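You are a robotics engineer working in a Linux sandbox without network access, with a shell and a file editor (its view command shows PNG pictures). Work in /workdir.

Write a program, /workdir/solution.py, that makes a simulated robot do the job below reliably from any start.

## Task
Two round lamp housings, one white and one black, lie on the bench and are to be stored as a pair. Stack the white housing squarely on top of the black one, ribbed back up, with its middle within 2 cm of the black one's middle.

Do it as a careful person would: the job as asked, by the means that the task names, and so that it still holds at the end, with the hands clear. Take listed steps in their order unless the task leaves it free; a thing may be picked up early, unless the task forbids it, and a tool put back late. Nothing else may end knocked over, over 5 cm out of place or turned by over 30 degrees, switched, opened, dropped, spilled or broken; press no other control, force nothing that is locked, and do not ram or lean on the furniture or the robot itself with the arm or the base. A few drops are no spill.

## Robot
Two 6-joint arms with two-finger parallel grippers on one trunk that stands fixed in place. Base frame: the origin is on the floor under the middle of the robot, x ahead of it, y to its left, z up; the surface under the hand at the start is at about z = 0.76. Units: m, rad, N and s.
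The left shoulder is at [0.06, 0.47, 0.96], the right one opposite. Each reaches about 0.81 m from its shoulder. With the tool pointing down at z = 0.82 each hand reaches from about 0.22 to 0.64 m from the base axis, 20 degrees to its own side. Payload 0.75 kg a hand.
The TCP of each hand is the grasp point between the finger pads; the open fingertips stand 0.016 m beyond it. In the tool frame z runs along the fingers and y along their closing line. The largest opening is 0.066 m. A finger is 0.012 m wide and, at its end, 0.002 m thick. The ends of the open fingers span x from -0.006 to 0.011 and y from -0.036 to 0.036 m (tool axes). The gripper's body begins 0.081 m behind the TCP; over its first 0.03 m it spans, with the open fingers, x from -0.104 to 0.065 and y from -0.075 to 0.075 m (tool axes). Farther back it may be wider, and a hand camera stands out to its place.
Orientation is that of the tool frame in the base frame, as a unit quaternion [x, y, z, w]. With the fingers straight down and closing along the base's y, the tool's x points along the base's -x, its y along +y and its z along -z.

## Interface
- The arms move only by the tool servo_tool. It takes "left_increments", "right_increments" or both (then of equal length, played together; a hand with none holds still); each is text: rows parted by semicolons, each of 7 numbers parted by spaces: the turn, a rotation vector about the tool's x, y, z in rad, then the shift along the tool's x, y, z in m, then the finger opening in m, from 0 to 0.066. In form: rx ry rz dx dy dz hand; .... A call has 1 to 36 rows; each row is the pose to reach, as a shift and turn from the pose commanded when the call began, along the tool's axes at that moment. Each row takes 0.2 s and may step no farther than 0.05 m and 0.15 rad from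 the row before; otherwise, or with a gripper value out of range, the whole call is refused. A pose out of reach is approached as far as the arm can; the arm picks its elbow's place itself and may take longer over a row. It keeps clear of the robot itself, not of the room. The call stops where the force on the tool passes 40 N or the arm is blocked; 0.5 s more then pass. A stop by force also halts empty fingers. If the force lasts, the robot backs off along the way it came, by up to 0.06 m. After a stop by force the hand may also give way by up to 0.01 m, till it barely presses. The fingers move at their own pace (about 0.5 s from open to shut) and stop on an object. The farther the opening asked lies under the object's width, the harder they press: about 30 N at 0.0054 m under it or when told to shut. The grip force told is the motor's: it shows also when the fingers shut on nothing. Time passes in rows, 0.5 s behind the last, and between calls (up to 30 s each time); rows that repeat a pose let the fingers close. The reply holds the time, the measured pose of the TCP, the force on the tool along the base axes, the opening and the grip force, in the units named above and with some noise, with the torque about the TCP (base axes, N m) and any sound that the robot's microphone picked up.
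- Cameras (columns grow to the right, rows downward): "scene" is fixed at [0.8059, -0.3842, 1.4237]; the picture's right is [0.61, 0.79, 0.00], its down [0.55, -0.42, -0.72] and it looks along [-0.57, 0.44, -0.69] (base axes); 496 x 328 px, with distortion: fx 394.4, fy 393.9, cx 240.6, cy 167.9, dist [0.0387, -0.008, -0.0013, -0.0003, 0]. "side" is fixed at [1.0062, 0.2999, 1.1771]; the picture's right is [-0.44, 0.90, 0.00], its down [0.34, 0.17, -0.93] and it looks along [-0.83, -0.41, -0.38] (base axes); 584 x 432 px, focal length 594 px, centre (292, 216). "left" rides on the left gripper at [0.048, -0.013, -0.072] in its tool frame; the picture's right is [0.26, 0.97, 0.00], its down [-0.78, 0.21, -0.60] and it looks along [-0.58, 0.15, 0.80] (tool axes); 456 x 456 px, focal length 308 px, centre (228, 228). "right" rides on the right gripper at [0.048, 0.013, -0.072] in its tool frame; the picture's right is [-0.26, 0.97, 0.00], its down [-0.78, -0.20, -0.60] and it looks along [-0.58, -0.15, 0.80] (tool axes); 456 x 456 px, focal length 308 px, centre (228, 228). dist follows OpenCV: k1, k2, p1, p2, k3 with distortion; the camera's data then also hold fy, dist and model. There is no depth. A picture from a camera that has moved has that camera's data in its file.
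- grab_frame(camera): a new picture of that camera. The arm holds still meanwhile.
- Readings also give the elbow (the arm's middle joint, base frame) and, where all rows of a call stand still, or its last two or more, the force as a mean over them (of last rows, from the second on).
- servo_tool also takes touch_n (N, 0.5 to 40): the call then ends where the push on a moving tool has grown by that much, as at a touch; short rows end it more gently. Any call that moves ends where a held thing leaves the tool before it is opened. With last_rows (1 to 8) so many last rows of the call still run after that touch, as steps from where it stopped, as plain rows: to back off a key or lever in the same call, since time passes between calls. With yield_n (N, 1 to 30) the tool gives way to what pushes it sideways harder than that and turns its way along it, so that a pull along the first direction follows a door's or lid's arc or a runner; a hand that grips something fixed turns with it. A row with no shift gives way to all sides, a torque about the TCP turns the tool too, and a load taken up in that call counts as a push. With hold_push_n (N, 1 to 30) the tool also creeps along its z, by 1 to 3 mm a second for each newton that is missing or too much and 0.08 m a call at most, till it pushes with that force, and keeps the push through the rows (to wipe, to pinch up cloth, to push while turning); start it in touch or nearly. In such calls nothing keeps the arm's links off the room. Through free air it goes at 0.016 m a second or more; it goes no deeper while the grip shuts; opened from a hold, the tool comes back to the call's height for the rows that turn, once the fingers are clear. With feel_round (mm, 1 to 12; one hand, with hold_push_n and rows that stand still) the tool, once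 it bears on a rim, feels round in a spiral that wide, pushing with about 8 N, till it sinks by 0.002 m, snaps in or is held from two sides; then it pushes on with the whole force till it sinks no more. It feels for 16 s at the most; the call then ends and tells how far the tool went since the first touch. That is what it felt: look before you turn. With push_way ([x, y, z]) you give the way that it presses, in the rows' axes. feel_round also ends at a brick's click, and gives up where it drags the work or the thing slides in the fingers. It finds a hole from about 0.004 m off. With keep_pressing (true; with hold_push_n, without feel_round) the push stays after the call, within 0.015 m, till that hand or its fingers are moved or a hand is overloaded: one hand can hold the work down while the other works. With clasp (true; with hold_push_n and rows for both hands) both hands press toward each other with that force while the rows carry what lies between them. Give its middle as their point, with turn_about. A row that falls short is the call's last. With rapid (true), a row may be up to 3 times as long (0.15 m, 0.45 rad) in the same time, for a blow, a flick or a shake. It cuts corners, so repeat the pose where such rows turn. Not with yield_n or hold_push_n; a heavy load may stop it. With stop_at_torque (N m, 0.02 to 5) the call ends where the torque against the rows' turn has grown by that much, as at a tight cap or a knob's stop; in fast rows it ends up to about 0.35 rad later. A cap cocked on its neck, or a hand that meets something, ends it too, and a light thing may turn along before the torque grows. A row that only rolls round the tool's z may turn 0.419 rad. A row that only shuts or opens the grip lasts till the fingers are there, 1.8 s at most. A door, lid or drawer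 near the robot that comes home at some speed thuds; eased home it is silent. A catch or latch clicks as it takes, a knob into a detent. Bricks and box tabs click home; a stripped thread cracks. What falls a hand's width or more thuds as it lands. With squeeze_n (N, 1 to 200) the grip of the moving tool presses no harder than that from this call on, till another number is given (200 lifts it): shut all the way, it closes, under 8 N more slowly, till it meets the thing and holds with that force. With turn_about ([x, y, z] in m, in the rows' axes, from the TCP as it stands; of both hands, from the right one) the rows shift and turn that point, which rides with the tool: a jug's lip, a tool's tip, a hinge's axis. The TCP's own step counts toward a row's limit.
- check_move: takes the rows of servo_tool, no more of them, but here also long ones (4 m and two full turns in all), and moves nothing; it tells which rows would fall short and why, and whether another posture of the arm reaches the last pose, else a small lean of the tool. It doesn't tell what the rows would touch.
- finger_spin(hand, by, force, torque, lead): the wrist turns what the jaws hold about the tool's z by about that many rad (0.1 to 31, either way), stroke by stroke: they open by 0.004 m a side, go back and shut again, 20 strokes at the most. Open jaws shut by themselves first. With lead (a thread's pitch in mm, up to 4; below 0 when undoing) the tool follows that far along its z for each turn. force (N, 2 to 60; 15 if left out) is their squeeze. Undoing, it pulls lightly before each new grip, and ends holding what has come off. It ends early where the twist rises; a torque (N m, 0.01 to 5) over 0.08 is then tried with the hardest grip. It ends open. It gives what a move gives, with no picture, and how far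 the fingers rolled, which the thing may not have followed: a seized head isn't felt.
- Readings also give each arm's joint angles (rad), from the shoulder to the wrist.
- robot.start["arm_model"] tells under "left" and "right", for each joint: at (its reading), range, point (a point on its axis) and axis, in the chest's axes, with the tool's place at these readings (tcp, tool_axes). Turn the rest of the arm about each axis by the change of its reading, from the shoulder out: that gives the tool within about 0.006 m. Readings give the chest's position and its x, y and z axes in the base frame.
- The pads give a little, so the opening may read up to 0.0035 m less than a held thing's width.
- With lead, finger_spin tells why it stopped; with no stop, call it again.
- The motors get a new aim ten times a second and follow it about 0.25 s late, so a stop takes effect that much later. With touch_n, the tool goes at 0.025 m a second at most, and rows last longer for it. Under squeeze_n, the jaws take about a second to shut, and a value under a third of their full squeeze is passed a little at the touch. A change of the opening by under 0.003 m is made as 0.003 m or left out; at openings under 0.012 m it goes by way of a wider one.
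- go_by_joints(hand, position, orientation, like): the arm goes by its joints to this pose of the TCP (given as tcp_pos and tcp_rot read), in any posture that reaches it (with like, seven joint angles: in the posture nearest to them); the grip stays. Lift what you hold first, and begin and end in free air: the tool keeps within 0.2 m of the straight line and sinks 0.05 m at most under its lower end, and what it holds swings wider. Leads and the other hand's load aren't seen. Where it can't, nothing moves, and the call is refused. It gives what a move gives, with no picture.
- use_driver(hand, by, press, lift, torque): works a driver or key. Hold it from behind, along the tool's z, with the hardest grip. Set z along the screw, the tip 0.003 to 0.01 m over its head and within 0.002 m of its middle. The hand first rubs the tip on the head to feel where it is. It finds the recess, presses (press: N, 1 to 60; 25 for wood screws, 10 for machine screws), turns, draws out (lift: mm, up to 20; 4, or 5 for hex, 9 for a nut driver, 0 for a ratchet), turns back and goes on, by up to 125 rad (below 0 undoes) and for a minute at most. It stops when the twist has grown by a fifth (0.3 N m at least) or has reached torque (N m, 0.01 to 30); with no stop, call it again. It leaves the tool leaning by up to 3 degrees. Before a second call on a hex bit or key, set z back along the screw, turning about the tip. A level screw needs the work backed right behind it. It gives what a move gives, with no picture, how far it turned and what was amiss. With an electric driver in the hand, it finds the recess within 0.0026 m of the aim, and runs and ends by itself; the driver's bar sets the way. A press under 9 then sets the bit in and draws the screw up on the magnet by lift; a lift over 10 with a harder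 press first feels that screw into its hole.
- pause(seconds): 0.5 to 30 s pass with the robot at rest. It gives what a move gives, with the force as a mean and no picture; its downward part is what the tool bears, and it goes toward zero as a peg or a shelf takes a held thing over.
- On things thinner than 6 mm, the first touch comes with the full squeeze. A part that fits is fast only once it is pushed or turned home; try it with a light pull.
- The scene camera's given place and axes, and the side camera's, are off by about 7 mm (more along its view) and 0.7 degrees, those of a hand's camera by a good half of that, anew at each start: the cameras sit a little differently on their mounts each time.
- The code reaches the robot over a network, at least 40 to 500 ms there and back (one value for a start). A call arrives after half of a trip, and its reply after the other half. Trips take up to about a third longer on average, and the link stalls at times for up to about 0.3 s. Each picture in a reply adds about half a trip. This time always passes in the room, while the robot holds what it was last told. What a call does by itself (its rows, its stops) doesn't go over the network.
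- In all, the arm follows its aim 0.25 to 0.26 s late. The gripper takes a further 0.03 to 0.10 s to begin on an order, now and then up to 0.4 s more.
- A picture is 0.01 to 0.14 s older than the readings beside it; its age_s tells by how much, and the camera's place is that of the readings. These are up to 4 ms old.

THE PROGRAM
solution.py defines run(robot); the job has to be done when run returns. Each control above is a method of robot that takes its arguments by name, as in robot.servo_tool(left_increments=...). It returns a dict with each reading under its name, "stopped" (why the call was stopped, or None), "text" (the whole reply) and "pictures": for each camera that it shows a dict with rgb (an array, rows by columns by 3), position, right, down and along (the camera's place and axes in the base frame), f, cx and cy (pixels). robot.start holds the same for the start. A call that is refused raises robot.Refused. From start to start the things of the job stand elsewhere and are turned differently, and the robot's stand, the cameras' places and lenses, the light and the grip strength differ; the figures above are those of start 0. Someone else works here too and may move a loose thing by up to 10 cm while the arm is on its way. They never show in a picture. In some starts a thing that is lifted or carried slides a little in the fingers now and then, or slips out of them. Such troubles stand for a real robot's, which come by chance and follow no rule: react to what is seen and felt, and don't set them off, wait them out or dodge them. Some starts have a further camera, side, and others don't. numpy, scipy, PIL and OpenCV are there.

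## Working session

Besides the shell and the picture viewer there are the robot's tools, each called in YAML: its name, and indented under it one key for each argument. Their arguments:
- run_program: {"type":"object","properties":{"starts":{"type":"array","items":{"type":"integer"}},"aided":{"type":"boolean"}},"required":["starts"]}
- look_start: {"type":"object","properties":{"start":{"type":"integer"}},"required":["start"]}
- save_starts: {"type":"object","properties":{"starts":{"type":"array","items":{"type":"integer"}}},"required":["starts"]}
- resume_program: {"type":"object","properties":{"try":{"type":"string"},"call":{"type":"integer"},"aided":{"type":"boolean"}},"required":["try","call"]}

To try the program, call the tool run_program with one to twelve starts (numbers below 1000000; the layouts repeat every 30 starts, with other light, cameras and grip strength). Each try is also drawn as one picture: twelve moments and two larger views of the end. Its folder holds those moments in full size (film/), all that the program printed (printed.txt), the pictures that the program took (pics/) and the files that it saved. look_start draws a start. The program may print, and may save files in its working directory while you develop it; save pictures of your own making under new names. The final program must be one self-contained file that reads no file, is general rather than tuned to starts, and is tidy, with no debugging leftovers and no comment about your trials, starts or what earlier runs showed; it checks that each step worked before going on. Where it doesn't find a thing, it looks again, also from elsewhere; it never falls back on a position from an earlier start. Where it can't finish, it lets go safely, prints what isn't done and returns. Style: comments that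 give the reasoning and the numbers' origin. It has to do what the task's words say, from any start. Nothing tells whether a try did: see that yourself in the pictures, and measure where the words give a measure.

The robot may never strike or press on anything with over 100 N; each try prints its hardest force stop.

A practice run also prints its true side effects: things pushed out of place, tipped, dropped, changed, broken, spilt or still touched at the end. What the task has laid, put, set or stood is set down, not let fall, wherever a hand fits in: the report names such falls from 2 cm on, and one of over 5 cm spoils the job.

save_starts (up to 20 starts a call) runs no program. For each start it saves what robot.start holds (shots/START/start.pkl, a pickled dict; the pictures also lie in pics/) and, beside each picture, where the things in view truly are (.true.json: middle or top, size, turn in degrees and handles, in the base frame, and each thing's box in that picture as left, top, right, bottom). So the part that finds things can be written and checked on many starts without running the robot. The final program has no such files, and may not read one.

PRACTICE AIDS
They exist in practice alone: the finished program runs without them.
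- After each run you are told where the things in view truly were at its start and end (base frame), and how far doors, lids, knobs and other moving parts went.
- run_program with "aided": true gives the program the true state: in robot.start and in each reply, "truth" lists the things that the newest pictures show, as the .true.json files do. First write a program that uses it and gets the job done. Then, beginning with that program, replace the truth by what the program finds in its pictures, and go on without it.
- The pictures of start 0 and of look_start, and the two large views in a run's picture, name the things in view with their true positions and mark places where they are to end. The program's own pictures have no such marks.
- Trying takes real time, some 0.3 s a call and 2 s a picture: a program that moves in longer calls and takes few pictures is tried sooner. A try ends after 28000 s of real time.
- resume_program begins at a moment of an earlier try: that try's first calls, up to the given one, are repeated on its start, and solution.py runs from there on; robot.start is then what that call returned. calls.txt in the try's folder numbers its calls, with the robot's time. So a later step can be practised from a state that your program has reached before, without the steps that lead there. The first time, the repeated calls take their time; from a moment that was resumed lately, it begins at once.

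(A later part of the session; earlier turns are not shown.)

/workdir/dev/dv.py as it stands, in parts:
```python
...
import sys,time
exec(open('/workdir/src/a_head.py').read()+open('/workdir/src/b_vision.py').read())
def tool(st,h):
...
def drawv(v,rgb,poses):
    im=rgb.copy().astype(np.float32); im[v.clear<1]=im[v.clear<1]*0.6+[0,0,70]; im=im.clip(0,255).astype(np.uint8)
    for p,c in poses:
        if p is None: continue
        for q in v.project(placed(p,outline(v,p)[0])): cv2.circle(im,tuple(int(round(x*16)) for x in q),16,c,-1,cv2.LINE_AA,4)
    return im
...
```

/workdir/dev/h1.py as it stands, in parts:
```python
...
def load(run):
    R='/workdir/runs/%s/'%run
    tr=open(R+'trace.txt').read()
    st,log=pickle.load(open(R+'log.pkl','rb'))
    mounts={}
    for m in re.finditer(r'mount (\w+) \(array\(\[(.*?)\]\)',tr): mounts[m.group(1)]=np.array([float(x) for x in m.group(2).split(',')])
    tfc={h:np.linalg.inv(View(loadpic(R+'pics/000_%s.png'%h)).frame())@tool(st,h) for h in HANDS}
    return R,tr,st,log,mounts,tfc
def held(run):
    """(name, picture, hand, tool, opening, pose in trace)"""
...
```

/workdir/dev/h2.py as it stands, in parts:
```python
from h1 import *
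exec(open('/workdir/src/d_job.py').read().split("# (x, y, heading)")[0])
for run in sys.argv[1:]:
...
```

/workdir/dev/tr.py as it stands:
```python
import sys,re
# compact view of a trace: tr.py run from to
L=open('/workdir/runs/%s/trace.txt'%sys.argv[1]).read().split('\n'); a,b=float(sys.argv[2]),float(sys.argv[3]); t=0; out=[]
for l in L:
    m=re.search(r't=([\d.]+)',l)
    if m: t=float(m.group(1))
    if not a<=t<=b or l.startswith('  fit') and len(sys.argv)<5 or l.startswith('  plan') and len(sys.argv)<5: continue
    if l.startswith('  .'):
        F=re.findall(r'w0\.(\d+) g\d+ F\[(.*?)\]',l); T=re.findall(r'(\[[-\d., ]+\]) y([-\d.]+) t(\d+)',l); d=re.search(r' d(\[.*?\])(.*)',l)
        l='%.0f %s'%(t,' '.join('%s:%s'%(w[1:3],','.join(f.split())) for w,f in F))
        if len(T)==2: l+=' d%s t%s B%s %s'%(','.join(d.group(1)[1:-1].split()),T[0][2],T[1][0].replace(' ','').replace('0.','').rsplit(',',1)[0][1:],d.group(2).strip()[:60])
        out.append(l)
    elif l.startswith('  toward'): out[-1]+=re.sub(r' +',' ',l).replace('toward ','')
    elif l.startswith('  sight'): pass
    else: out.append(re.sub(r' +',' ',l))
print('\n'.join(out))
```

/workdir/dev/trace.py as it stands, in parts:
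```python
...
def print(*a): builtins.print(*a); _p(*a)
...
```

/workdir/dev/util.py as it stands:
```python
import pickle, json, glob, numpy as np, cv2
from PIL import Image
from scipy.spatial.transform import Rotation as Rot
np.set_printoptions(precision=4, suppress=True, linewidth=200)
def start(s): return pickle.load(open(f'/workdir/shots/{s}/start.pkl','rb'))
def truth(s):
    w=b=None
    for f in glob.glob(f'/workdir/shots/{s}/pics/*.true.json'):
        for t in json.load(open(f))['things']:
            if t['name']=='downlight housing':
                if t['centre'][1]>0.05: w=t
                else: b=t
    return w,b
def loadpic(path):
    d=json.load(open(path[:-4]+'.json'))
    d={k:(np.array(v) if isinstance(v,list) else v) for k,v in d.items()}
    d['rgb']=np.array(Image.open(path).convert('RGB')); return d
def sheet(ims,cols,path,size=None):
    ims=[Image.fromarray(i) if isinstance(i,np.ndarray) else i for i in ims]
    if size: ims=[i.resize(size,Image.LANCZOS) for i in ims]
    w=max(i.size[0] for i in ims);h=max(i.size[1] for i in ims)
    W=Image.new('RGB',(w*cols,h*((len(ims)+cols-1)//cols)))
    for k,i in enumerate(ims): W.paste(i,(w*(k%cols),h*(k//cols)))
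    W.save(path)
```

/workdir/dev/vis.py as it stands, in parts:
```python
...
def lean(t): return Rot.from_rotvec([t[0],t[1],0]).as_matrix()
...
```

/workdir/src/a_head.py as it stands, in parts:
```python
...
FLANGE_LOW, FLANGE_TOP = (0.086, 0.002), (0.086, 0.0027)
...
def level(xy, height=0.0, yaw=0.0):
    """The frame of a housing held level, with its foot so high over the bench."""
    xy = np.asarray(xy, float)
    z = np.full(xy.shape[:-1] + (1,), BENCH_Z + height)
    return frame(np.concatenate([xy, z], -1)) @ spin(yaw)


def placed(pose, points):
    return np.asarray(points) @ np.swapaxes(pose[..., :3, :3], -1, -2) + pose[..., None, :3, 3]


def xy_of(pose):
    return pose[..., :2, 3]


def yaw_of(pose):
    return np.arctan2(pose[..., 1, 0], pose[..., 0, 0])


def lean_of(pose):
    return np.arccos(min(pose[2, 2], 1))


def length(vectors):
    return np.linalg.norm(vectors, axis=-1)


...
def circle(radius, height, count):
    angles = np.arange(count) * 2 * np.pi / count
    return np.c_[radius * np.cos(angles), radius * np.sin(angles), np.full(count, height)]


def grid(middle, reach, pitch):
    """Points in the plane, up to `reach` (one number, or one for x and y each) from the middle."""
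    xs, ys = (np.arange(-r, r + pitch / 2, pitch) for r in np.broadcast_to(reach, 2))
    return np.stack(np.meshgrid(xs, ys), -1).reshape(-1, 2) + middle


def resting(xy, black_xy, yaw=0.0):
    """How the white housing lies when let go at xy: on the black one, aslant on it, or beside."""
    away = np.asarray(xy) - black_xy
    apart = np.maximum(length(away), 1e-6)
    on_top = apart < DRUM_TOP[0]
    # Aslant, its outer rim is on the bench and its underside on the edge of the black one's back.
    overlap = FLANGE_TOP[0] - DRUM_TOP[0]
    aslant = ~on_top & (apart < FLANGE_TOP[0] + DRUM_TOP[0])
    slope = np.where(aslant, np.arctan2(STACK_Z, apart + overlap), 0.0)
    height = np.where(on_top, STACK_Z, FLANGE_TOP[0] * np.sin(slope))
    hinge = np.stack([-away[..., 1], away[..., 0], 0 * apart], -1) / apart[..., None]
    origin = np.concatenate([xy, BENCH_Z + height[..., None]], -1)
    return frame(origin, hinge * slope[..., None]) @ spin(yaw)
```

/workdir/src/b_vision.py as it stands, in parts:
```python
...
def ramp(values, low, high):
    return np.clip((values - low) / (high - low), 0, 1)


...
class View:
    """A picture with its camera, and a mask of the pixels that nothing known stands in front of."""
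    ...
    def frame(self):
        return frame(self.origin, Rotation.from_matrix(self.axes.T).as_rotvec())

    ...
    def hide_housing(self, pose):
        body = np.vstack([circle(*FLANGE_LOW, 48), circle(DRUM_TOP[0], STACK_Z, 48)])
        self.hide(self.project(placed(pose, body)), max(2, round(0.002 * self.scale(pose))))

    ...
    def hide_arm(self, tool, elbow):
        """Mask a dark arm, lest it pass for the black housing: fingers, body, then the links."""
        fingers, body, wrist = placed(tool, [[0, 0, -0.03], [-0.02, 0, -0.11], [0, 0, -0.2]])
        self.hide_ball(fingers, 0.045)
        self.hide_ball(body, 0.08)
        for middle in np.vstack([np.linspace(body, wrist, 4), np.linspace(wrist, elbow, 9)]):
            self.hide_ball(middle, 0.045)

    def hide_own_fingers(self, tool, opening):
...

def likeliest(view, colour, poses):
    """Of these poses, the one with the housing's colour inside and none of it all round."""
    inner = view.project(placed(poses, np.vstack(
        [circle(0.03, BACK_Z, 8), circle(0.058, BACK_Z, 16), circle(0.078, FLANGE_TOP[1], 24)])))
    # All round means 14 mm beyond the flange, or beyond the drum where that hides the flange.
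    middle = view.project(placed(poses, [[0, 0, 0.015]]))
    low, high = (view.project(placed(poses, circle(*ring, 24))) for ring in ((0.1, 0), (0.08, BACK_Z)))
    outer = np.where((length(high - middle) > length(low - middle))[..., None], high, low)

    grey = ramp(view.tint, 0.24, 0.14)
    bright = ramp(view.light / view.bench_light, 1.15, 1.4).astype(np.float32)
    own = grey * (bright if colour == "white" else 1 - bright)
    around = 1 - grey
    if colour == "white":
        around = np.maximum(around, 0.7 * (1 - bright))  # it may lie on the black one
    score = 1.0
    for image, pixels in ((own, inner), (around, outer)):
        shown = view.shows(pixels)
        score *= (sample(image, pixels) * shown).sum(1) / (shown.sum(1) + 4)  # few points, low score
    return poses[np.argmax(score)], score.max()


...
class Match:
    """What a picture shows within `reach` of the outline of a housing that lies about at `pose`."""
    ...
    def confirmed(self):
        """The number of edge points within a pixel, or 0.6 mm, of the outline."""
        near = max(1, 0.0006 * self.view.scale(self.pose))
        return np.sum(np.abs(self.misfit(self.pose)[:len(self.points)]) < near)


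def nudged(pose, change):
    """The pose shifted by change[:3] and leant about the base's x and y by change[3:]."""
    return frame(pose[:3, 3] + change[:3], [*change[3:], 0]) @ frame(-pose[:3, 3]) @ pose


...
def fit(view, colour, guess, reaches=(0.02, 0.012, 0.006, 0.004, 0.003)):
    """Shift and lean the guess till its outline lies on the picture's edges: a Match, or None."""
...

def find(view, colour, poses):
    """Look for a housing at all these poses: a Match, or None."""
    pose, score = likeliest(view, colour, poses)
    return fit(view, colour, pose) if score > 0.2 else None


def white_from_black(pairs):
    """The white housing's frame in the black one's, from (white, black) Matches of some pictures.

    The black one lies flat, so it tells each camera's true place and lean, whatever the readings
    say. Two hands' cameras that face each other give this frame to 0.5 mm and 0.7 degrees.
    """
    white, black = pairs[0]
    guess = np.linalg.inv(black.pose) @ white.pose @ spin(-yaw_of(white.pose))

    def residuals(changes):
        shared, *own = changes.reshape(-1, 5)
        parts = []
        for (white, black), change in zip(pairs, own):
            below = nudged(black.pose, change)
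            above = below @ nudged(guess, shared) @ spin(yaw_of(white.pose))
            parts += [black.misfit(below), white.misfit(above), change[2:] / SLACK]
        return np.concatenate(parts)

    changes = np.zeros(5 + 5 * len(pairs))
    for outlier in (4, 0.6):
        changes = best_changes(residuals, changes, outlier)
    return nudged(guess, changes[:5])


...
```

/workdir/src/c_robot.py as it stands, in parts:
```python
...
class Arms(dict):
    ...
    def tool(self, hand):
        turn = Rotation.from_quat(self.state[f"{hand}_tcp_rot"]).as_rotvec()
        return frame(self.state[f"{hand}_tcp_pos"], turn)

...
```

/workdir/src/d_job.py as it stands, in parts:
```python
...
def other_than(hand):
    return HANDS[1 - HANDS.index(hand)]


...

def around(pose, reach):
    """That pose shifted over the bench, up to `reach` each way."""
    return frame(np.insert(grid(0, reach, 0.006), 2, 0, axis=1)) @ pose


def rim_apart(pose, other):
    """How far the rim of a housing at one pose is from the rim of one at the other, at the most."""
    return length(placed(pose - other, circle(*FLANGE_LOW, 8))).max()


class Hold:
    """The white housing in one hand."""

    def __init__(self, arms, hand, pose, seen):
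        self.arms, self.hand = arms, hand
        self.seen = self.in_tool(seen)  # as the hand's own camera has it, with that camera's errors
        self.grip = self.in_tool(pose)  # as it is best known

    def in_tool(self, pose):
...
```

View /workdir/runs/017_start4/film.png

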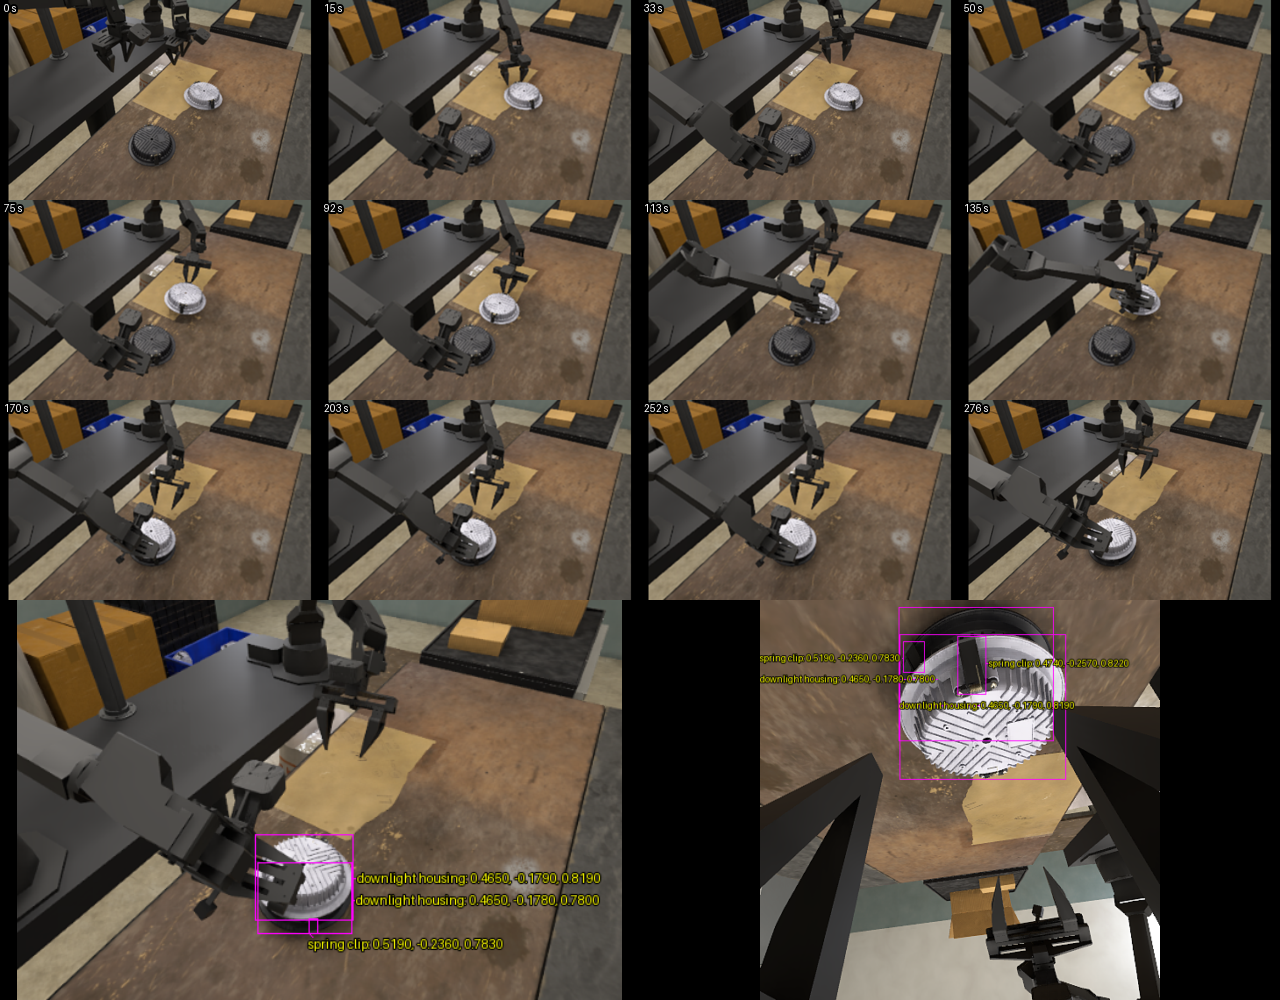

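```bash
cd /workdir && python3 dev/tr.py 017_start4 109 280 | cut -c1-130
```

```text
109 66:-8,-7,3 d-1,220,1 t0 B465,-178 
111 66:2,0,3 d-1,220,1 t0 B465,-178 
113 66:9,6,2 d-1,220,1 t0 B465,-178 
115 66:10,8,1 d-1,220,1 t0 B465,-178 
116 66:3,1,1 d-1,220,1 t0 B465,-178 
118 66:-4,-3,0 d-1,220,1 t0 B465,-178 
120 66:12,10,0 d-1,220,1 t0 B465,-178 
122 66:3,2,0 d-1,220,1 t0 B465,-178 
124 12:3,3,1 d-2,220,1 t0 B465,-178 
126 12:-10,-7,-3 d-5,217,2 t1 B465,-178  off [ -3.7 -3.6 -12.5] lean [-0.8 1. ] L[-7 32]
128 12:0,0,-4 d-3,218,4 t1 B465,-178  off [-1.6 -2.4 -8.4] lean [-0.5 0.5] L[-7 40]
130 12:2,1,-4 d-2,219,9 t0 B465,-178  off [ 0. -1.2 -3.7] lean [-0.3 0.3] L[-7 44]
133 12:6,3,-3 d-2,220,50 t0 B465,-178  off [-0.2 -0.4 -2.6] lean [-0. 0.2] L[-7 45]
 inhand [-2.6 1.6 -2.7] [2.2 1.8] 28/38
135 12:-10,-8,-7 d-3,217,53 t2 B465,-178  off [ 0.4 -1.4 -2. ] lean [ 0.2 -0.3] L[-11 45]
138 12:5,4,0 d-1,187,64 t2 B465,-178  off [-0.1 6.2 9.6] lean [ 0.9 -0.7] L[-11 37]
140 12:12,10,-1 d-1,182,54 t3 B465,-178  off [-0. 0.8 -0.2] lean [0.1 0. ] L[-10 37]
 inhand [-2.1 1.2 -3.4] [1.1 1.4] 27/36
143 12:3,3,-3 d1,146,56 t2 B465,-178  off [-0.1 2. 1.8] lean [ 0.2 -0.1] L[-10 34]
 inhand [-3. 0.9 -3.6] [1.6 1.6] 25/37
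146 12:12,6,-1 d4,108,55 t3 B465,-178  off [0. 1.9 1.3] lean [ 0.2 -0. ] L[-10 33]
 inhand [-1.5 1.5 -2.8] [2.8 0.9] 27/39
149 12:12,6,-2 d6,71,52 t3 B465,-178  off [-0.2 1.7 -0.8] lean [-0.1 -0. ] L[-10 34]
 inhand [-1.8 1.5 -3. ] [2.1 1.1] 29/38
152 12:13,4,-2 d8,34,53 t3 B465,-178  off [0.1 2.5 1. ] lean [ 0.2 -0.2] L[-10 31]
 inhand [-1.3 0.2 -3.6] [1.4 1. ] 29/37
155 12:11,4,-2 d11,-3,54 t2 B465,-178  off [0.5 2. 2. ] lean [ 0.2 -0.1] L[-10 29]
158 66:-6,6,-2 d11,-3,54 t3 B465,-178 
 miss {'left': array([ 0.1, -4.2, 8.6])}
 inhand [-1.3 0.3 -3.5] [1.4 0.8] 31/37
 rel 1 [11.3 -1.2 52.9] [-2. -1.1]
 inhand [-1.5 0.3 -3.6] [1.4 0.7] 28/37
163 12:13,3,-2 d3,-4,52 t3 B465,-178  off [ 2.6 -1.8 0.5] lean [-0. -0.1] L[-10 29]
165 12:10,2,-1 d1,-2,49 t3 B465,-178  off [1.4 0.3 2.7] lean [-0.1 0. ] L[-11 29]
166 12:10,4,-2 d-1,-2,46 t3 B465,-178  off [-1.4 0.7 -0.2] lean [0.1 0.2] L[-11 29]
168 12:4,0,-4 d0,-2,45 t3 B465,-178  off [-0.1 0.6 -1.1] lean [0. 0.] L[-11 30]
170 12:5,0,-2 d-1,-3,45 t3 B465,-178  off [-1.4 -0.7 -1.5] lean [-0.2 0.2] L[-11 30]
172 12:4,1,-2 d-1,-2,46 t3 B465,-178  off [-1.4 0.5 -0.7] lean [0.1 0.3] L[-11 30]
174 12:-4,-1,-4 d-2,-3,46 t3 B465,-178  off [-1.6 -0.4 -0.8] lean [-0.1 0.3] L[-11 30]
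175 12:0,0,-4 d-1,-3,46 t3 B465,-178  off [-0.5 -0.2 -0.3] lean [-0. -0.1] L[-11 30]
177 12:-2,0,-4 d-1,-2,46 t3 B465,-178  off [-0.8 0.1 0. ] lean [-0. 0.1] L[-11 30]
179 12:-2,1,-4 d0,-2,47 t3 B465,-178  off [0. 0.5 0.5] lean [0.1 0.1] L[-11 30]
181 12:3,1,-4 d1,-2,46 t3 B465,-178  off [1.9 0.3 0.2] lean [ 0.1 -0.3] L[-11 30]
183 12:-2,0,-3 d0,-2,47 t3 B465,-178  off [0.3 0.2 0.7] lean [ 0.1 -0.1] L[-11 30]
 inhand [-1.6 0.1 -4.8] [0.5 0.3] 29/37
 rel 1 [ 0.1 -0.1 44.3] [-3.3 -0. ]
187 12:12,3,-1 d1,-3,45 t3 B465,-178  off [ 1.7 -0.5 1.9] lean [-0.5 -0.1] L[-11 30]
188 12:4,2,-2 d2,-2,46 t3 B465,-178  off [1.7 0.9 2.9] lean [-0.1 0.1] L[-11 30]
190 12:6,2,-2 d-1,-2,43 t3 B465,-178  off [-0.9 0.1 0.1] lean [ 0.2 -0.1] L[-11 30]
192 12:2,0,-4 d-1,-3,43 t3 B465,-178  off [-0.7 -0.4 -0.5] lean [-0. 0.2] L[-11 30]
194 12:11,3,-2 d-1,-3,43 t3 B465,-178  off [-0.9 -0.2 -0.1] lean [0.1 0.2] L[-11 30]
196 12:-2,-1,-2 d-1,-3,43 t3 B465,-178  off [-1.3 -0.7 0.2] lean [-0. 0.1] L[-11 30]
197 12:0,0,-2 d-1,-3,43 t3 B465,-178  off [-0.5 -0.3 -0.3] lean [0. 0.2] L[-8 30]
199 12:8,2,-3 d0,-3,43 t3 B465,-178  off [0.6 0. 0.2] lean [ 0.2 -0.2] L[-8 30]
201 12:3,1,-2 d0,-3,43 t3 B465,-178  off [ 0.5 -0.5 -0.2] lean [-0.1 0.1] L[-8 30]
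203 12:6,0,-2 d0,-3,43 t3 B465,-178  off [ 0.6 -0.4 0.1] lean [-0. 0.] L[-8 30]
204 12:-2,-1,-4 d-1,-3,43 t3 B465,-178  off [-0.8 0. 0.2] lean [-0.1 0. ] L[-8 30]
206 12:-1,-1,-4 d-1,-2,43 t3 B465,-178  off [-0.1 0.5 0.5] lean [ 0. -0.2] L[-8 30]
 inhand [ 0.6 1.1 -3.9] [ 1.8 -0.5] 30/37
 rel 2 [-0.3 -2.9 44.1] [-3. -1.]
210 12:0,0,-3 d1,0,44 t1 B465,-178  off [1.2 0.3 2.1] lean [-0.8 -0.8] L[-13 30]
212 12:-4,0,-3 d0,-1,43 t0 B465,-178  off [-0.4 0.2 1.3] lean [-0.1 -0.1] L[-13 30]
214 12:-1,0,-3 d-1,-1,41 t0 B465,-178  off [-0.7 -0. -0.1] lean [-0.1 0.2] L[-11 30]
216 12:-9,-1,-3 d-1,-1,41 t0 B465,-178  off [-0.7 -0.5 0.2] lean [0. 0.1] L[-11 30]
217 12:10,2,-3 d2,-1,41 t0 B465,-178  off [ 1.5 -0.1 0.2] lean [ 0.1 -0.4] L[-11 30]
219 12:-6,-2,-4 d-1,-2,41 t1 B465,-178  off [-1. -1.5 -0.2] lean [-0.2 0.2] L[-11 30]
221 12:-6,-2,-4 d1,-1,41 t0 B465,-178  off [ 0.6 -0.6 0.1] lean [-0.2 -0. ] L[-11 30]
223 12:-2,-1,-3 d1,-1,42 t0 B465,-178  off [ 1.1 -0.3 0.4] lean [-0.1 -0.1] L[-11 30]
224 12:0,0,-4 d1,-1,42 t0 B465,-178  off [ 1.1 -0.2 0.5] lean [-0.1 -0.1] L[-11 30]
226 12:-1,-1,-3 d2,-1,42 t0 B465,-178  off [ 1.4 -0.3 0.6] lean [-0.1 -0.3] L[-11 30]
228 12:3,2,-3 d1,0,42 t0 B465,-178  off [0.7 1.1 1.7] lean [ 0.4 -0.2] L[-11 30]
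230 12:9,1,-3 d1,0,42 t0 B465,-178  off [0.8 0.5 0.9] lean [ 0.1 -0.1] L[-11 30]
 inhand [-0.9 -0.8 -5.2] [ 0.6 -0.3] 28/36
 rel 1 [ 0.8 2. 40. ] [-0.3 -0.1]
234 12:12,3,-2 d-1,-1,42 t1 B465,-178  off [-0.7 1.6 0.3] lean [0.2 0.4] L[-11 28]
236 12:10,2,-4 d0,-1,42 t1 B465,-178  off [0.2 1. 0.6] lean [0.2 0.2] L[-11 30]
237 12:7,2,-4 d0,-2,41 t1 B465,-178  off [ 0.1 0.1 -1.8] lean [-0.1 0.2] L[-11 31]
239 12:-5,0,-4 d-2,-2,41 t1 B465,-178  off [-2.2 0.1 -0.9] lean [-0. 0.5] L[-11 32]
241 12:-2,0,-2 d0,-2,43 t2 B465,-178  off [ 0.3 -0.1 1.5] lean [-0.1 -0.2] L[-11 26]
243 12:-3,-1,-2 d0,-2,43 t2 B465,-178  off [ 0.4 -0.1 1.4] lean [-0.1 -0. ] L[-12 26]
244 12:4,0,-3 d1,-2,43 t2 B465,-178  off [ 1.1 -0. 1.2] lean [-0.1 -0.4] L[-14 26]
246 12:7,2,-2 d-1,-2,42 t1 B465,-178  off [-0.8 0.7 0.2] lean [0.2 0.2] L[-11 26]
248 12:8,2,-3 d0,-2,42 t2 B465,-178  off [0.5 0.8 0.2] lean [ 0.2 -0.1] L[-11 26]
250 12:6,1,-2 d0,-2,41 t1 B465,-178  off [ 0.1 0.2 -0. ] lean [-0. 0.] L[-11 26]
 inhand [-0.2 0.4 -5.4] [ 1.5 -0.9] 29/38
 rel 2 [ 0.1 -1.9 42. ] [-0.4 -1.2]
254 12:-9,-2,-4 d-2,-2,41 t1 B465,-178  off [-2.5 -1.5 -0.9] lean [-0.4 -0.2] L[-12 26]
256 12:-6,-1,-4 d-2,-1,41 t1 B465,-178  off [-1.5 -0.7 -0.9] lean [-0.3 -0.1] L[-12 26]
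257 12:-9,-2,-2 d-1,-1,41 t1 B465,-178  off [-0.9 -0.3 -0.8] lean [-0.2 -0.2] L[-14 26]
259 12:-9,-1,-4 d0,0,41 t1 B465,-178  off [-0.2 -0.1 0.2] lean [-0.1 -0.2] L[-13 26]
 inhand [-0.4 0.1 -5.9] [ 1. -1.1] 30/36
 rel 2 [-0.2 -0.1 42.1] [-0.3 -0.1]
 RELEASE t=261.5 [ 0.38 -0.04 42.7 ] [-0.2 -0.2] yaw -80 [0.465, -0.179, 0.822] y97.0 t1 [0.465, -0.178, 0.78] y-47.0 t0 d[ 0 -1 4
264 65:0,0,1 d0,-1,39 t0 B465,-178 
267 65:-9,-1,-5 d0,-1,39 t0 B465,-178 
 rel 4 [-0.3 -1.1 40.3] [-0.6 -0.4]
 look_round (True, '[ 0.4732 -0.1833 0.8003] lean [-0.6 -0.4] yaw -80', array([ 0.4735, -0.1821]), '[0.465, -0.179, 0.819] y97.0 t
273 66:10,-9,0 d0,-1,39 t0 B465,-178 
 miss {'left': array([-2.2, 1. , 4.2])}
276 65:4,1,-2 d0,-1,39 t0 B465,-178 
Done: the white housing lies on the black one, 1 mm off its middle and 1 degrees off level.
```

```bash
cd /workdir && python3 dev/tr.py 017_start4 157 262 x | grep -E "fit|rel " | cut -c1-130; cd dev; python3 -c "
from util import *
P=sorted(glob.glob('/workdir/runs/017_start4/pics/*.png'))
print([p[-13:] for p in P[-22:]])
ims=[np.array(Image.open(n).convert('RGB')) for n in P[-17:-11]]
sheet(ims,3,'tmp.png')
"
```

```text
 fit left#99 white None from [ 0.4204 -0.2231 0.8132] lean [0.2 0.1] yaw -80
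 fit right#100 white [ 0.4694 -0.1854 0.8116] lean [-1.9 1.7] yaw -80 31/37
 fit right#100 white [ 0.4695 -0.1854 0.8117] lean [-1.8 1.7] yaw -80 30/37
 fit right#100 black [ 0.4555 -0.1841 0.7593] lean [0.1 2.7] yaw 0 42/50
 rel 1 [11.3 -1.2 52.9] [-2. -1.1]
 fit right#102 white [ 0.4692 -0.1855 0.8115] lean [-1.9 1.7] yaw -80 28/37
 fit right#102 white [ 0.4691 -0.1854 0.8116] lean [-1.7 1.6] yaw -80 29/38
 fit left#115 white None from [ 0.4875 -0.1497 0.807 ] lean [ 0.1 -0.1] yaw -80
 fit right#116 white [ 0.4579 -0.1839 0.8042] lean [-2.3 2.4] yaw -80 29/37
 fit right#116 white [ 0.4593 -0.1844 0.8047] lean [-2.3 1.2] yaw -80 31/38
 fit right#116 black [ 0.456 -0.183 0.7598] lean [0.9 2.4] yaw 0 42/48
 rel 1 [ 0.1 -0.1 44.3] [-3.3 -0. ]
 fit left#130 white [ 0.4737 -0.1804 0.8247] lean [-8.5 0. ] yaw -80 54/58
 fit left#130 black [ 0.4736 -0.1819 0.78 ] lean [-5.2 0.9] yaw -0 56/56
 fit right#131 white [ 0.4593 -0.1852 0.8019] lean [-2.3 0.1] yaw -80 30/37
 fit right#131 white [ 0.4594 -0.185 0.8016] lean [-2.4 -0. ] yaw -80 29/37
 fit right#131 black [ 0.4561 -0.1829 0.7595] lean [0.7 2.8] yaw 0 41/46
 rel 2 [-0.3 -2.9 44.1] [-3. -1.]
 fit left#145 white None from [ 0.4776 -0.1356 0.8032] lean [ 0.1 -0.1] yaw -80
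 fit right#146 white [ 0.4581 -0.1806 0.7999] lean [0.7 2.3] yaw -80 28/36
 fit right#146 white [ 0.4592 -0.1815 0.8003] lean [0.3 1.3] yaw -80 31/36
 fit right#146 black [ 0.4556 -0.1819 0.7599] lean [1. 2.4] yaw 0 42/47
 rel 1 [ 0.8 2. 40. ] [-0.3 -0.1]
 fit left#158 white [ 0.4741 -0.1798 0.823 ] lean [-6.5 -0.3] yaw -80 55/58
 fit left#158 black [ 0.4735 -0.1822 0.7803] lean [-5.4 0.9] yaw -0 56/56
 fit right#159 white [ 0.4588 -0.1829 0.8 ] lean [0.2 0.2] yaw -80 29/38
 fit right#159 white [ 0.4592 -0.1834 0.7999] lean [-0.2 0.1] yaw -80 31/37
 fit right#159 black [ 0.456 -0.1819 0.7594] lean [0.5 2.7] yaw 0 41/46
 rel 2 [ 0.1 -1.9 42. ] [-0.4 -1.2]
 fit left#165 white [ 0.4738 -0.1779 0.823 ] lean [-6.3 0.6] yaw -80 57/58
 fit left#165 black [ 0.4735 -0.1822 0.7804] lean [-5.6 0.8] yaw -0 55/55
 fit right#166 white [ 0.4581 -0.1809 0.8 ] lean [0.3 1.7] yaw -79 30/36
 fit right#166 white [ 0.459 -0.1818 0.8005] lean [0. 1.] yaw -79 29/37
 fit right#166 black [ 0.4561 -0.1817 0.7612] lean [1.8 2.4] yaw 0 42/47
 rel 2 [-0.2 -0.1 42.1] [-0.3 -0.1]
['109_right.png', '112_right.png', '114_right.png', '116_right.png', '119_right.png', '/122_left.png', '123_right.png', '126_right.png', '/141_left.png', '142_right.png', '/158_left.png', '159_right.png', '/175_left.png', '176_right.png', '/189_left.png', '190_right.png', '/197_left.png', '198_right.png', '/203_left.png', '204_right.png', '205_scene.png', '/206_side.png']
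```

View /workdir/dev/tmp.png

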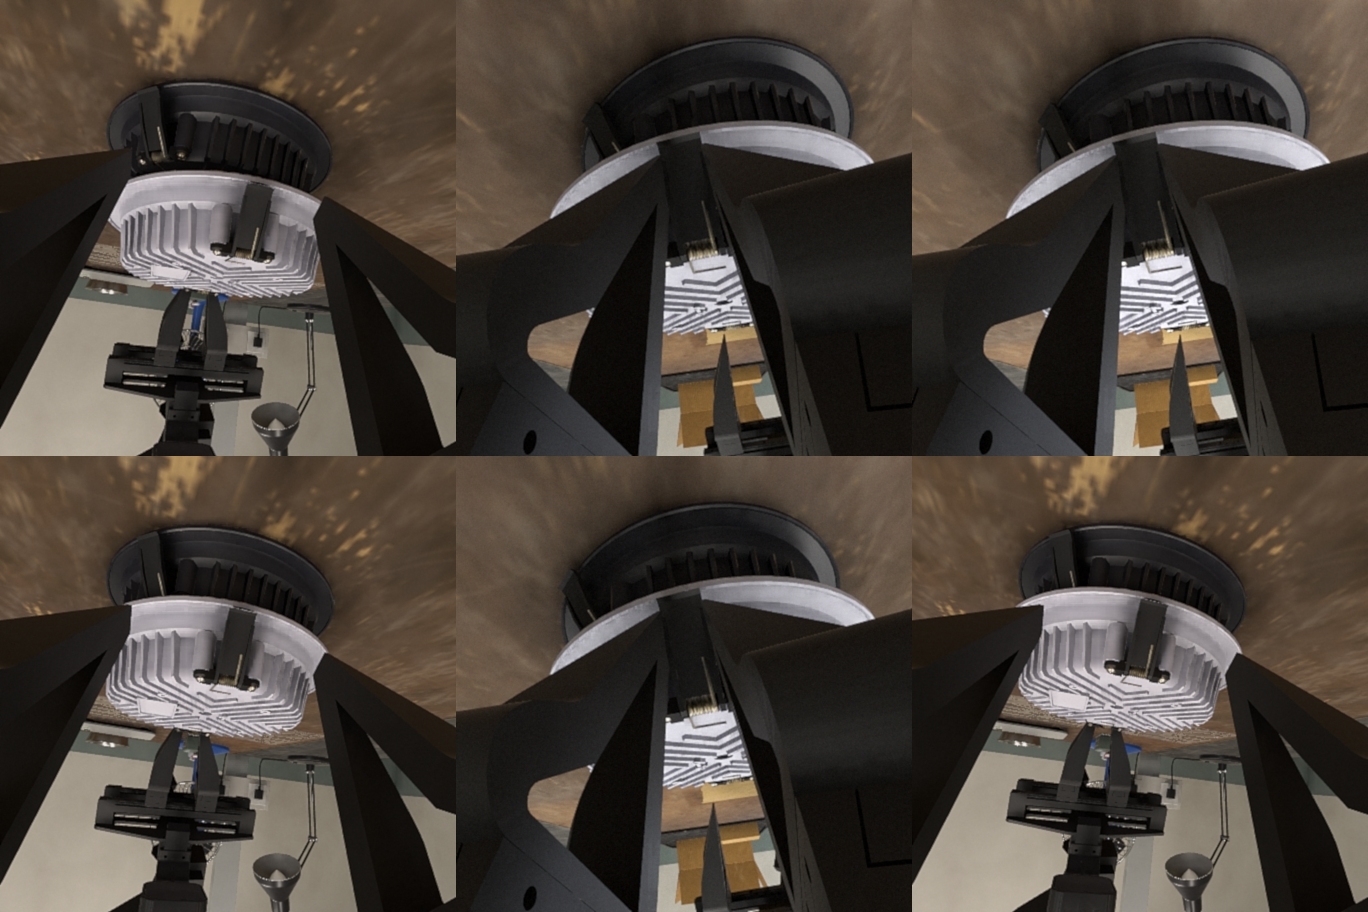

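```bash
cd /workdir && cat dev/p1.py; python3 - <<'EOF'
p='src/b_vision.py'
s=open(p).read()
s=s.replace('''def likeliest(view, colour, poses):
    """Of these poses, the one with the housing's colour inside and none of it all round."""''','''def likeness(view, colour, poses):
    """For each pose, from 0 to 1: how far the housing's colour lies inside it, and none all round."""''')
s=s.replace("    return poses[np.argmax(score)], score.max()\n","    return score\n")
old=s[s.index("def find(view, colour, poses):"):s.index("def white_from_black")]
new='''def find(view, colour, poses):
    """Look for a housing at all these poses, and fit the three likeliest: the best Match, or None."""
    scores, matches = likeness(view, colour, poses), []
    while len(matches) < 3 and scores.max() > 0.2:
        pose = poses[scores.argmax()]
        matches.append(fit(view, colour, pose))
        scores[rim_apart(poses, pose) < 0.015] = 0  # so near, the fit would end in the same place
    return max(filter(None, matches), key=Match.confirmed, default=None)


'''
s=s.replace(old,new)
open(p,'w').write(s)

p='src/d_job.py'
s=open(p).read()
old=s[s.index("def around(pose, reach):"):s.index("class Hold:")]
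new='''def around(pose, reach):
    """That pose shifted up to `reach` each way over the bench, and by what a camera may err in height."""
    shifts = [np.insert(grid(0, reach, 0.008), 2, height, axis=1) for height in (-0.016, 0, 0.016)]
    return frame(np.vstack(shifts)) @ pose


'''
s=s.replace(old,new)
open(p,'w').write(s)

p='src/a_head.py'
s=open(p).read()
s=s.replace('''def resting(xy''','''def rim_apart(pose, other):
    """How far the rim of a housing at one pose is from the rim of one at the other, at the most."""
    return length(placed(pose - other, circle(*FLANGE_LOW, 8))).max(-1)


def resting(xy''')
open(p,'w').write(s)
EOF
cd dev && cat > h3.py <<'EOF'
# watcher pictures: find white round the holder's pose, then black
from h1 import *
exec(open('/workdir/src/d_job.py').read().split("class Hold")[0])
for run in sys.argv[1:]:
    R,tr,st,log,mounts,tfc=load(run)
    pics=sorted(p for p in glob.glob(R+'pics/*.png') if '/000_' not in p); calls=[int(l.split()[0]) for l in open(R+'calls.txt') if 'grab_frame' in l]; P=dict(zip(calls,pics))
    plays=[int(l.split()[0]) for l in open(R+'calls.txt') if 'servo_tool' in l]
    E={e[0]:e for e in held(run)}
    for n,p in P.items():
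        for k in (n-1,n+1):
            if p in E or k not in P or P[k] not in E or p[-8:] not in ('left.png','ight.png'): continue
            e=E[P[k]]; h=other_than(e[2]); s=log[np.searchsorted(plays,n)-1][1]
            pic=loadpic(p); v=View(pic); t=v.frame()@tfc[h]; v.origin+=t[:3,:3]@mounts[h]; v.hide_own_fingers(t,0.066); v.hide_arm(tool(s,e[2]),s[e[2]+'_elbow'])
            g=level(xy_of(e[5]),e[5][2,3]-0.76,yaw_of(e[5])); t0=time.time()
            w=find(v,'white',around(g,0.048)); b=None
            if w is not None:
                v.hide_housing(w.pose); b=find(v,'black',around(level(xy_of(w.pose)),0.15))
            print(run,p[-13:],*[None if m is None else '%s %s %d/%d'%(m.pose[:3,3],lean_of(m.pose),m.confirmed(),m.shown) for m in (w,b)],'%.2f'%(time.time()-t0))
EOF
python3 h3.py 017_start4 017_start6 015_start1 015_start17 015_start28
```

```text
from util import *
import glob,time
exec(''.join(open(f).read() for f in sorted(glob.glob('/workdir/src/[a-d]_*.py'))))
class R: pass
def show(j):
    out=''
    for _ in range(3):
        hand,tilt,a,b=j.plan()
        path=np.array([between(a,b,k) for k in np.linspace(0,1,5)]); we,wt=j.watch(other_than(hand),b)
        out+=' %s t%.0f %.0f>%.0f e%.1f w%.1f'%(hand[0],np.degrees(tilt),np.degrees(yaw_of(a)),np.degrees(yaw_of(b)),j.arms[hand].ease(path@hand_at(GRIP,tilt)).min(),we)
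        if b[2,3]>0.78: break
        out+=' @%.2f,%.2f;'%tuple(xy_of(b)); j.white=b
    return out
for s in range(30):
    r=R(); r.start=start(s); tw,tb=truth(s)
    j=Job(r); W=j.white=level(tw['centre'][:2],0,np.radians(tw['yaw'])); j.black=np.array(tb['centre'][:2]); t0=time.time()
    out='%2d'%s+show(j); dt=time.time()-t0
    j.white=level(j.black,STACK_Z,2.0); out+=' | again'+show(j)
    j.white=W; j.black=j.black+[0.05,-0.085]
    print(out,'| moved',show(j),'%.1fs'%dt)
017_start4 063_right.png [0.4409 0.0381 0.8041] [5.7 5.4] 103/105 [ 0.4514 -0.1824  0.7591] [0.  2.5] 90/99 0.31
017_start4 /122_left.png None None 0.13
017_start4 /141_left.png [ 0.4743 -0.1799  0.8281] [-8.8  0.9] 55/57 [ 0.4735 -0.1817  0.7799] [-5.2  1. ] 57/57 0.25
017_start4 /158_left.png [ 0.4737 -0.181   0.8245] [-8.6  0.1] 54/59 [ 0.4736 -0.182   0.78  ] [-5.2  0.9] 56/56 0.25
017_start4 /175_left.png [ 0.4749 -0.1777  0.8228] [-6.1  0.8] 58/60 [ 0.4735 -0.1821  0.7802] [-5.4  0.9] 53/55 0.25
017_start4 /189_left.png [ 0.4741 -0.1799  0.823 ] [-6.5 -0.3] 56/58 [ 0.4735 -0.1822  0.7804] [-5.5  0.9] 56/56 0.26
017_start4 /197_left.png [ 0.4736 -0.1782  0.8229] [-6.4  0.8] 57/58 [ 0.4735 -0.1823  0.7803] [-5.5  0.9] 54/54 0.24
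017_start6 046_right.png [ 0.4013 -0.0577  0.8216] [2.9 2.8] 52/62 [ 0.3977 -0.0649  0.7651] [1.4 1.5] 53/56 0.27
017_start6 057_right.png [ 0.3994 -0.0661  0.8116] [1.9 1.4] 55/63 [ 0.3977 -0.0652  0.7661] [1.9 1.6] 51/54 0.26
017_start6 066_right.png [ 0.3991 -0.0665  0.8084] [1.9 2. ] 57/68 [ 0.3976 -0.065   0.7668] [2.7 1.7] 51/53 0.25
017_start6 072_right.png [ 0.3993 -0.0672  0.8085] [1.9 1.8] 57/67 [ 0.3977 -0.0652  0.7661] [2.1 1.6] 48/53 0.24
017_start6 077_right.png [ 0.3994 -0.0667  0.8085] [1.9 1.8] 56/66 [ 0.3977 -0.065   0.7667] [2.2 1.9] 49/53 0.25
015_start1 061_right.png [ 0.3532 -0.1123  0.8055] [-0.5 -2.9] 67/73 [ 0.3537 -0.1077  0.7472] [-0.3 -2.5] 56/59 0.25
015_start1 076_right.png [ 0.352  -0.1072  0.7936] [ 0.7 -1.9] 69/79 [ 0.3538 -0.108   0.7473] [-0.2 -2.5] 52/55 0.25
015_start1 083_right.png [ 0.3509 -0.1072  0.7903] [ 0.6 -1.5] 69/79 [ 0.3537 -0.108   0.7477] [-0.1 -2.2] 52/55 0.25
015_start17 060_right.png [ 0.3293 -0.0757  0.7993] [-0.4  2.4] 76/84 [ 0.3251 -0.0761  0.75  ] [-1.2  0.6] 48/54 0.25
015_start17 076_right.png [ 0.325  -0.0738  0.7946] [-1.1  0.7] 69/82 [ 0.3253 -0.0761  0.7511] [-0.4  0.6] 50/55 0.28
015_start17 084_right.png [ 0.3243 -0.0735  0.7904] [-1.   0.5] 74/82 [ 0.3254 -0.0763  0.7508] [-0.8  0.3] 47/54 0.26
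015_start17 089_right.png [ 0.3243 -0.0727  0.7901] [-0.7  0.3] 77/84 [ 0.3255 -0.0763  0.7509] [-0.8  0.3] 48/54 0.25
015_start17 095_right.png [ 0.3249 -0.075   0.7922] [-1.3  0.3] 72/84 [ 0.325  -0.0759  0.7504] [-0.6  0.6] 48/54 0.25
015_start17 106_right.png [ 0.3246 -0.0735  0.7907] [-0.9  0.8] 72/82 [ 0.3249 -0.076   0.751 ] [-0.3  0.7] 48/54 0.28
015_start28 044_right.png [0.4174 0.0028 0.8161] [3.2 3.6] 78/91 [ 0.4106 -0.2272  0.762 ] [0.3 1. ] 95/106 0.29
015_start28 /093_left.png [ 0.4092 -0.2309  0.8113] [-2.6 -4.9] 70/71 [ 0.4118 -0.2327  0.7585] [ 0.9 -3.9] 52/54 0.24
015_start28 /100_left.png [ 0.4092 -0.2347  0.8046] [-0.8 -4.3] 72/73 [ 0.412  -0.2329  0.7583] [ 0.8 -3.7] 52/54 0.23
015_start28 /112_left.png [ 0.4103 -0.2338  0.8005] [-0.  -4.4] 75/75 [ 0.4119 -0.2327  0.7593] [ 0.2 -4. ] 50/54 0.24
015_start28 /120_left.png [ 0.4093 -0.2336  0.8001] [-0.2 -4. ] 74/75 [ 0.412  -0.2328  0.7583] [ 0.7 -3.8] 51/53 0.24
```

```bash
cd /workdir/dev && cat >> h3.py <<'EOF'
            if w is None:
                poses=around(g,0.048); sc=likeness(v,'white',poses); i=np.argsort(-sc)[:3]; print(sc[i],poses[i][:,:3,3])
                tr_=frame((0.4737+0.011,-0.181,0.833),np.radians([-7,0,0])); m=fit(v,'white',tr_); print(likeness(v,'white',tr_[None]),m and (m.pose[:3,3],lean_of(m.pose),m.confirmed(),m.shown))
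                im=drawv(v,pic['rgb'],[(poses[i[0]],(255,0,0)),(tr_,(0,255,0))])
                sheet([im,(ramp(v.tint,0.24,0.14)*255).astype(np.uint8),(ramp(v.light/v.bench_light,1.15,1.4)*255).astype(np.uint8)],3,'tmp.png')
EOF
python3 h3.py 017_start4 | head -6
```

```text
017_start4 063_right.png [0.4409 0.0381 0.8041] [5.7 5.4] 103/105 [ 0.4514 -0.1824  0.7591] [0.  2.5] 90/99 0.27
017_start4 /122_left.png None None 0.11
[0.3724 0.3603 0.3567] [[ 0.4214 -0.2254  0.7956]
 [ 0.4214 -0.2334  0.8116]
 [ 0.4294 -0.2254  0.7956]]
[0.4224] (array([ 0.4857, -0.1782,  0.8351]), array([-8. ,  0.6]), np.int64(45), np.int64(55))
```

View /workdir/dev/tmp.png

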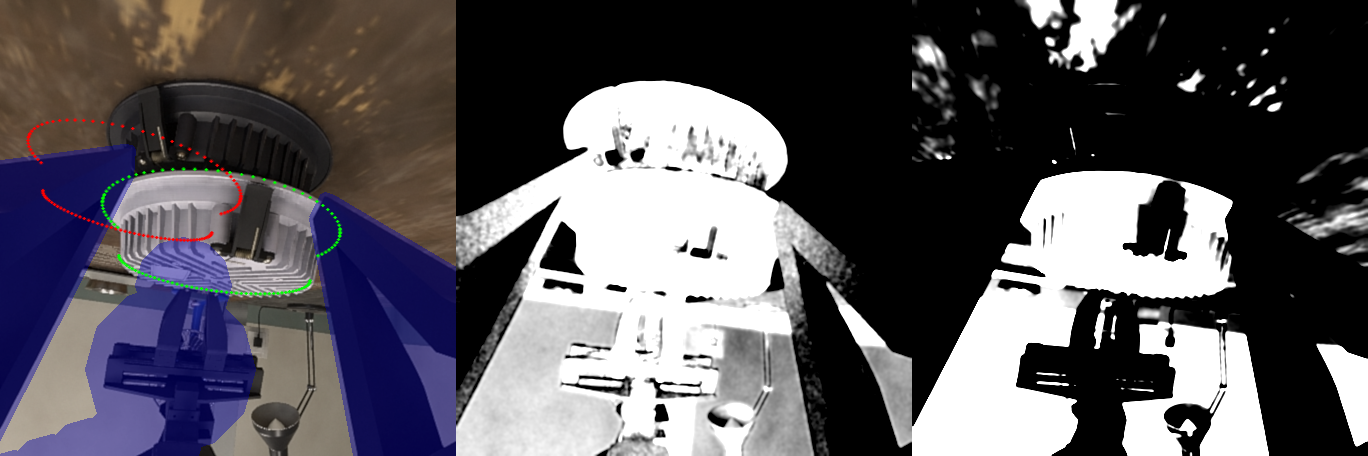

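```bash
cd /workdir && python3 - <<'EOF'
p='src/d_job.py'
s=open(p).read()
old=s[s.index("def around(pose, reach):"):s.index("class Hold:")]
new='''def around(pose, reach):
    """That pose shifted over the bench by up to `reach`, and off as a hand's camera may have it."""
    # Up to 6 degrees at 25 cm make 25 mm in height; the lean counts only from 4 degrees on.
    errors = [nudged(pose, [0, 0, height, *lean[:2]])
              for height in np.linspace(-0.024, 0.024, 5) for lean in [np.zeros(3), *circle(0.1, 0, 4)]]
    shifts = frame(np.insert(grid(0, reach, 0.008), 2, 0, axis=1))
    return (shifts[:, None] @ errors).reshape(-1, 4, 4)


'''
s=s.replace(old,new)
open(p,'w').write(s)
EOF
cd dev; python3 h3.py 017_start4 017_start6 015_start28
```

```text
Traceback (most recent call last):
  File "/workdir/dev/h3.py", line 17, in <module>
    v.hide_housing(w.pose); b=find(v,'black',around(level(xy_of(w.pose)),0.15))
                              ~~~~^^^^^^^^^^^^^^^^^^^^^^^^^^^^^^^^^^^^^^^^^^^^^
  File "<string>", line 405, in find
  File "<string>", line 289, in likeness
  File "<string>", line 193, in shows
  File "<string>", line 153, in sample
cv2.error: OpenCV(4.12.0) /io/opencv/modules/imgproc/src/imgwarp.cpp:1713: error: (-215:Assertion failed) dst.cols < SHRT_MAX && dst.rows < SHRT_MAX && src.cols < SHRT_MAX && src.rows < SHRT_MAX in function 'remap'
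```

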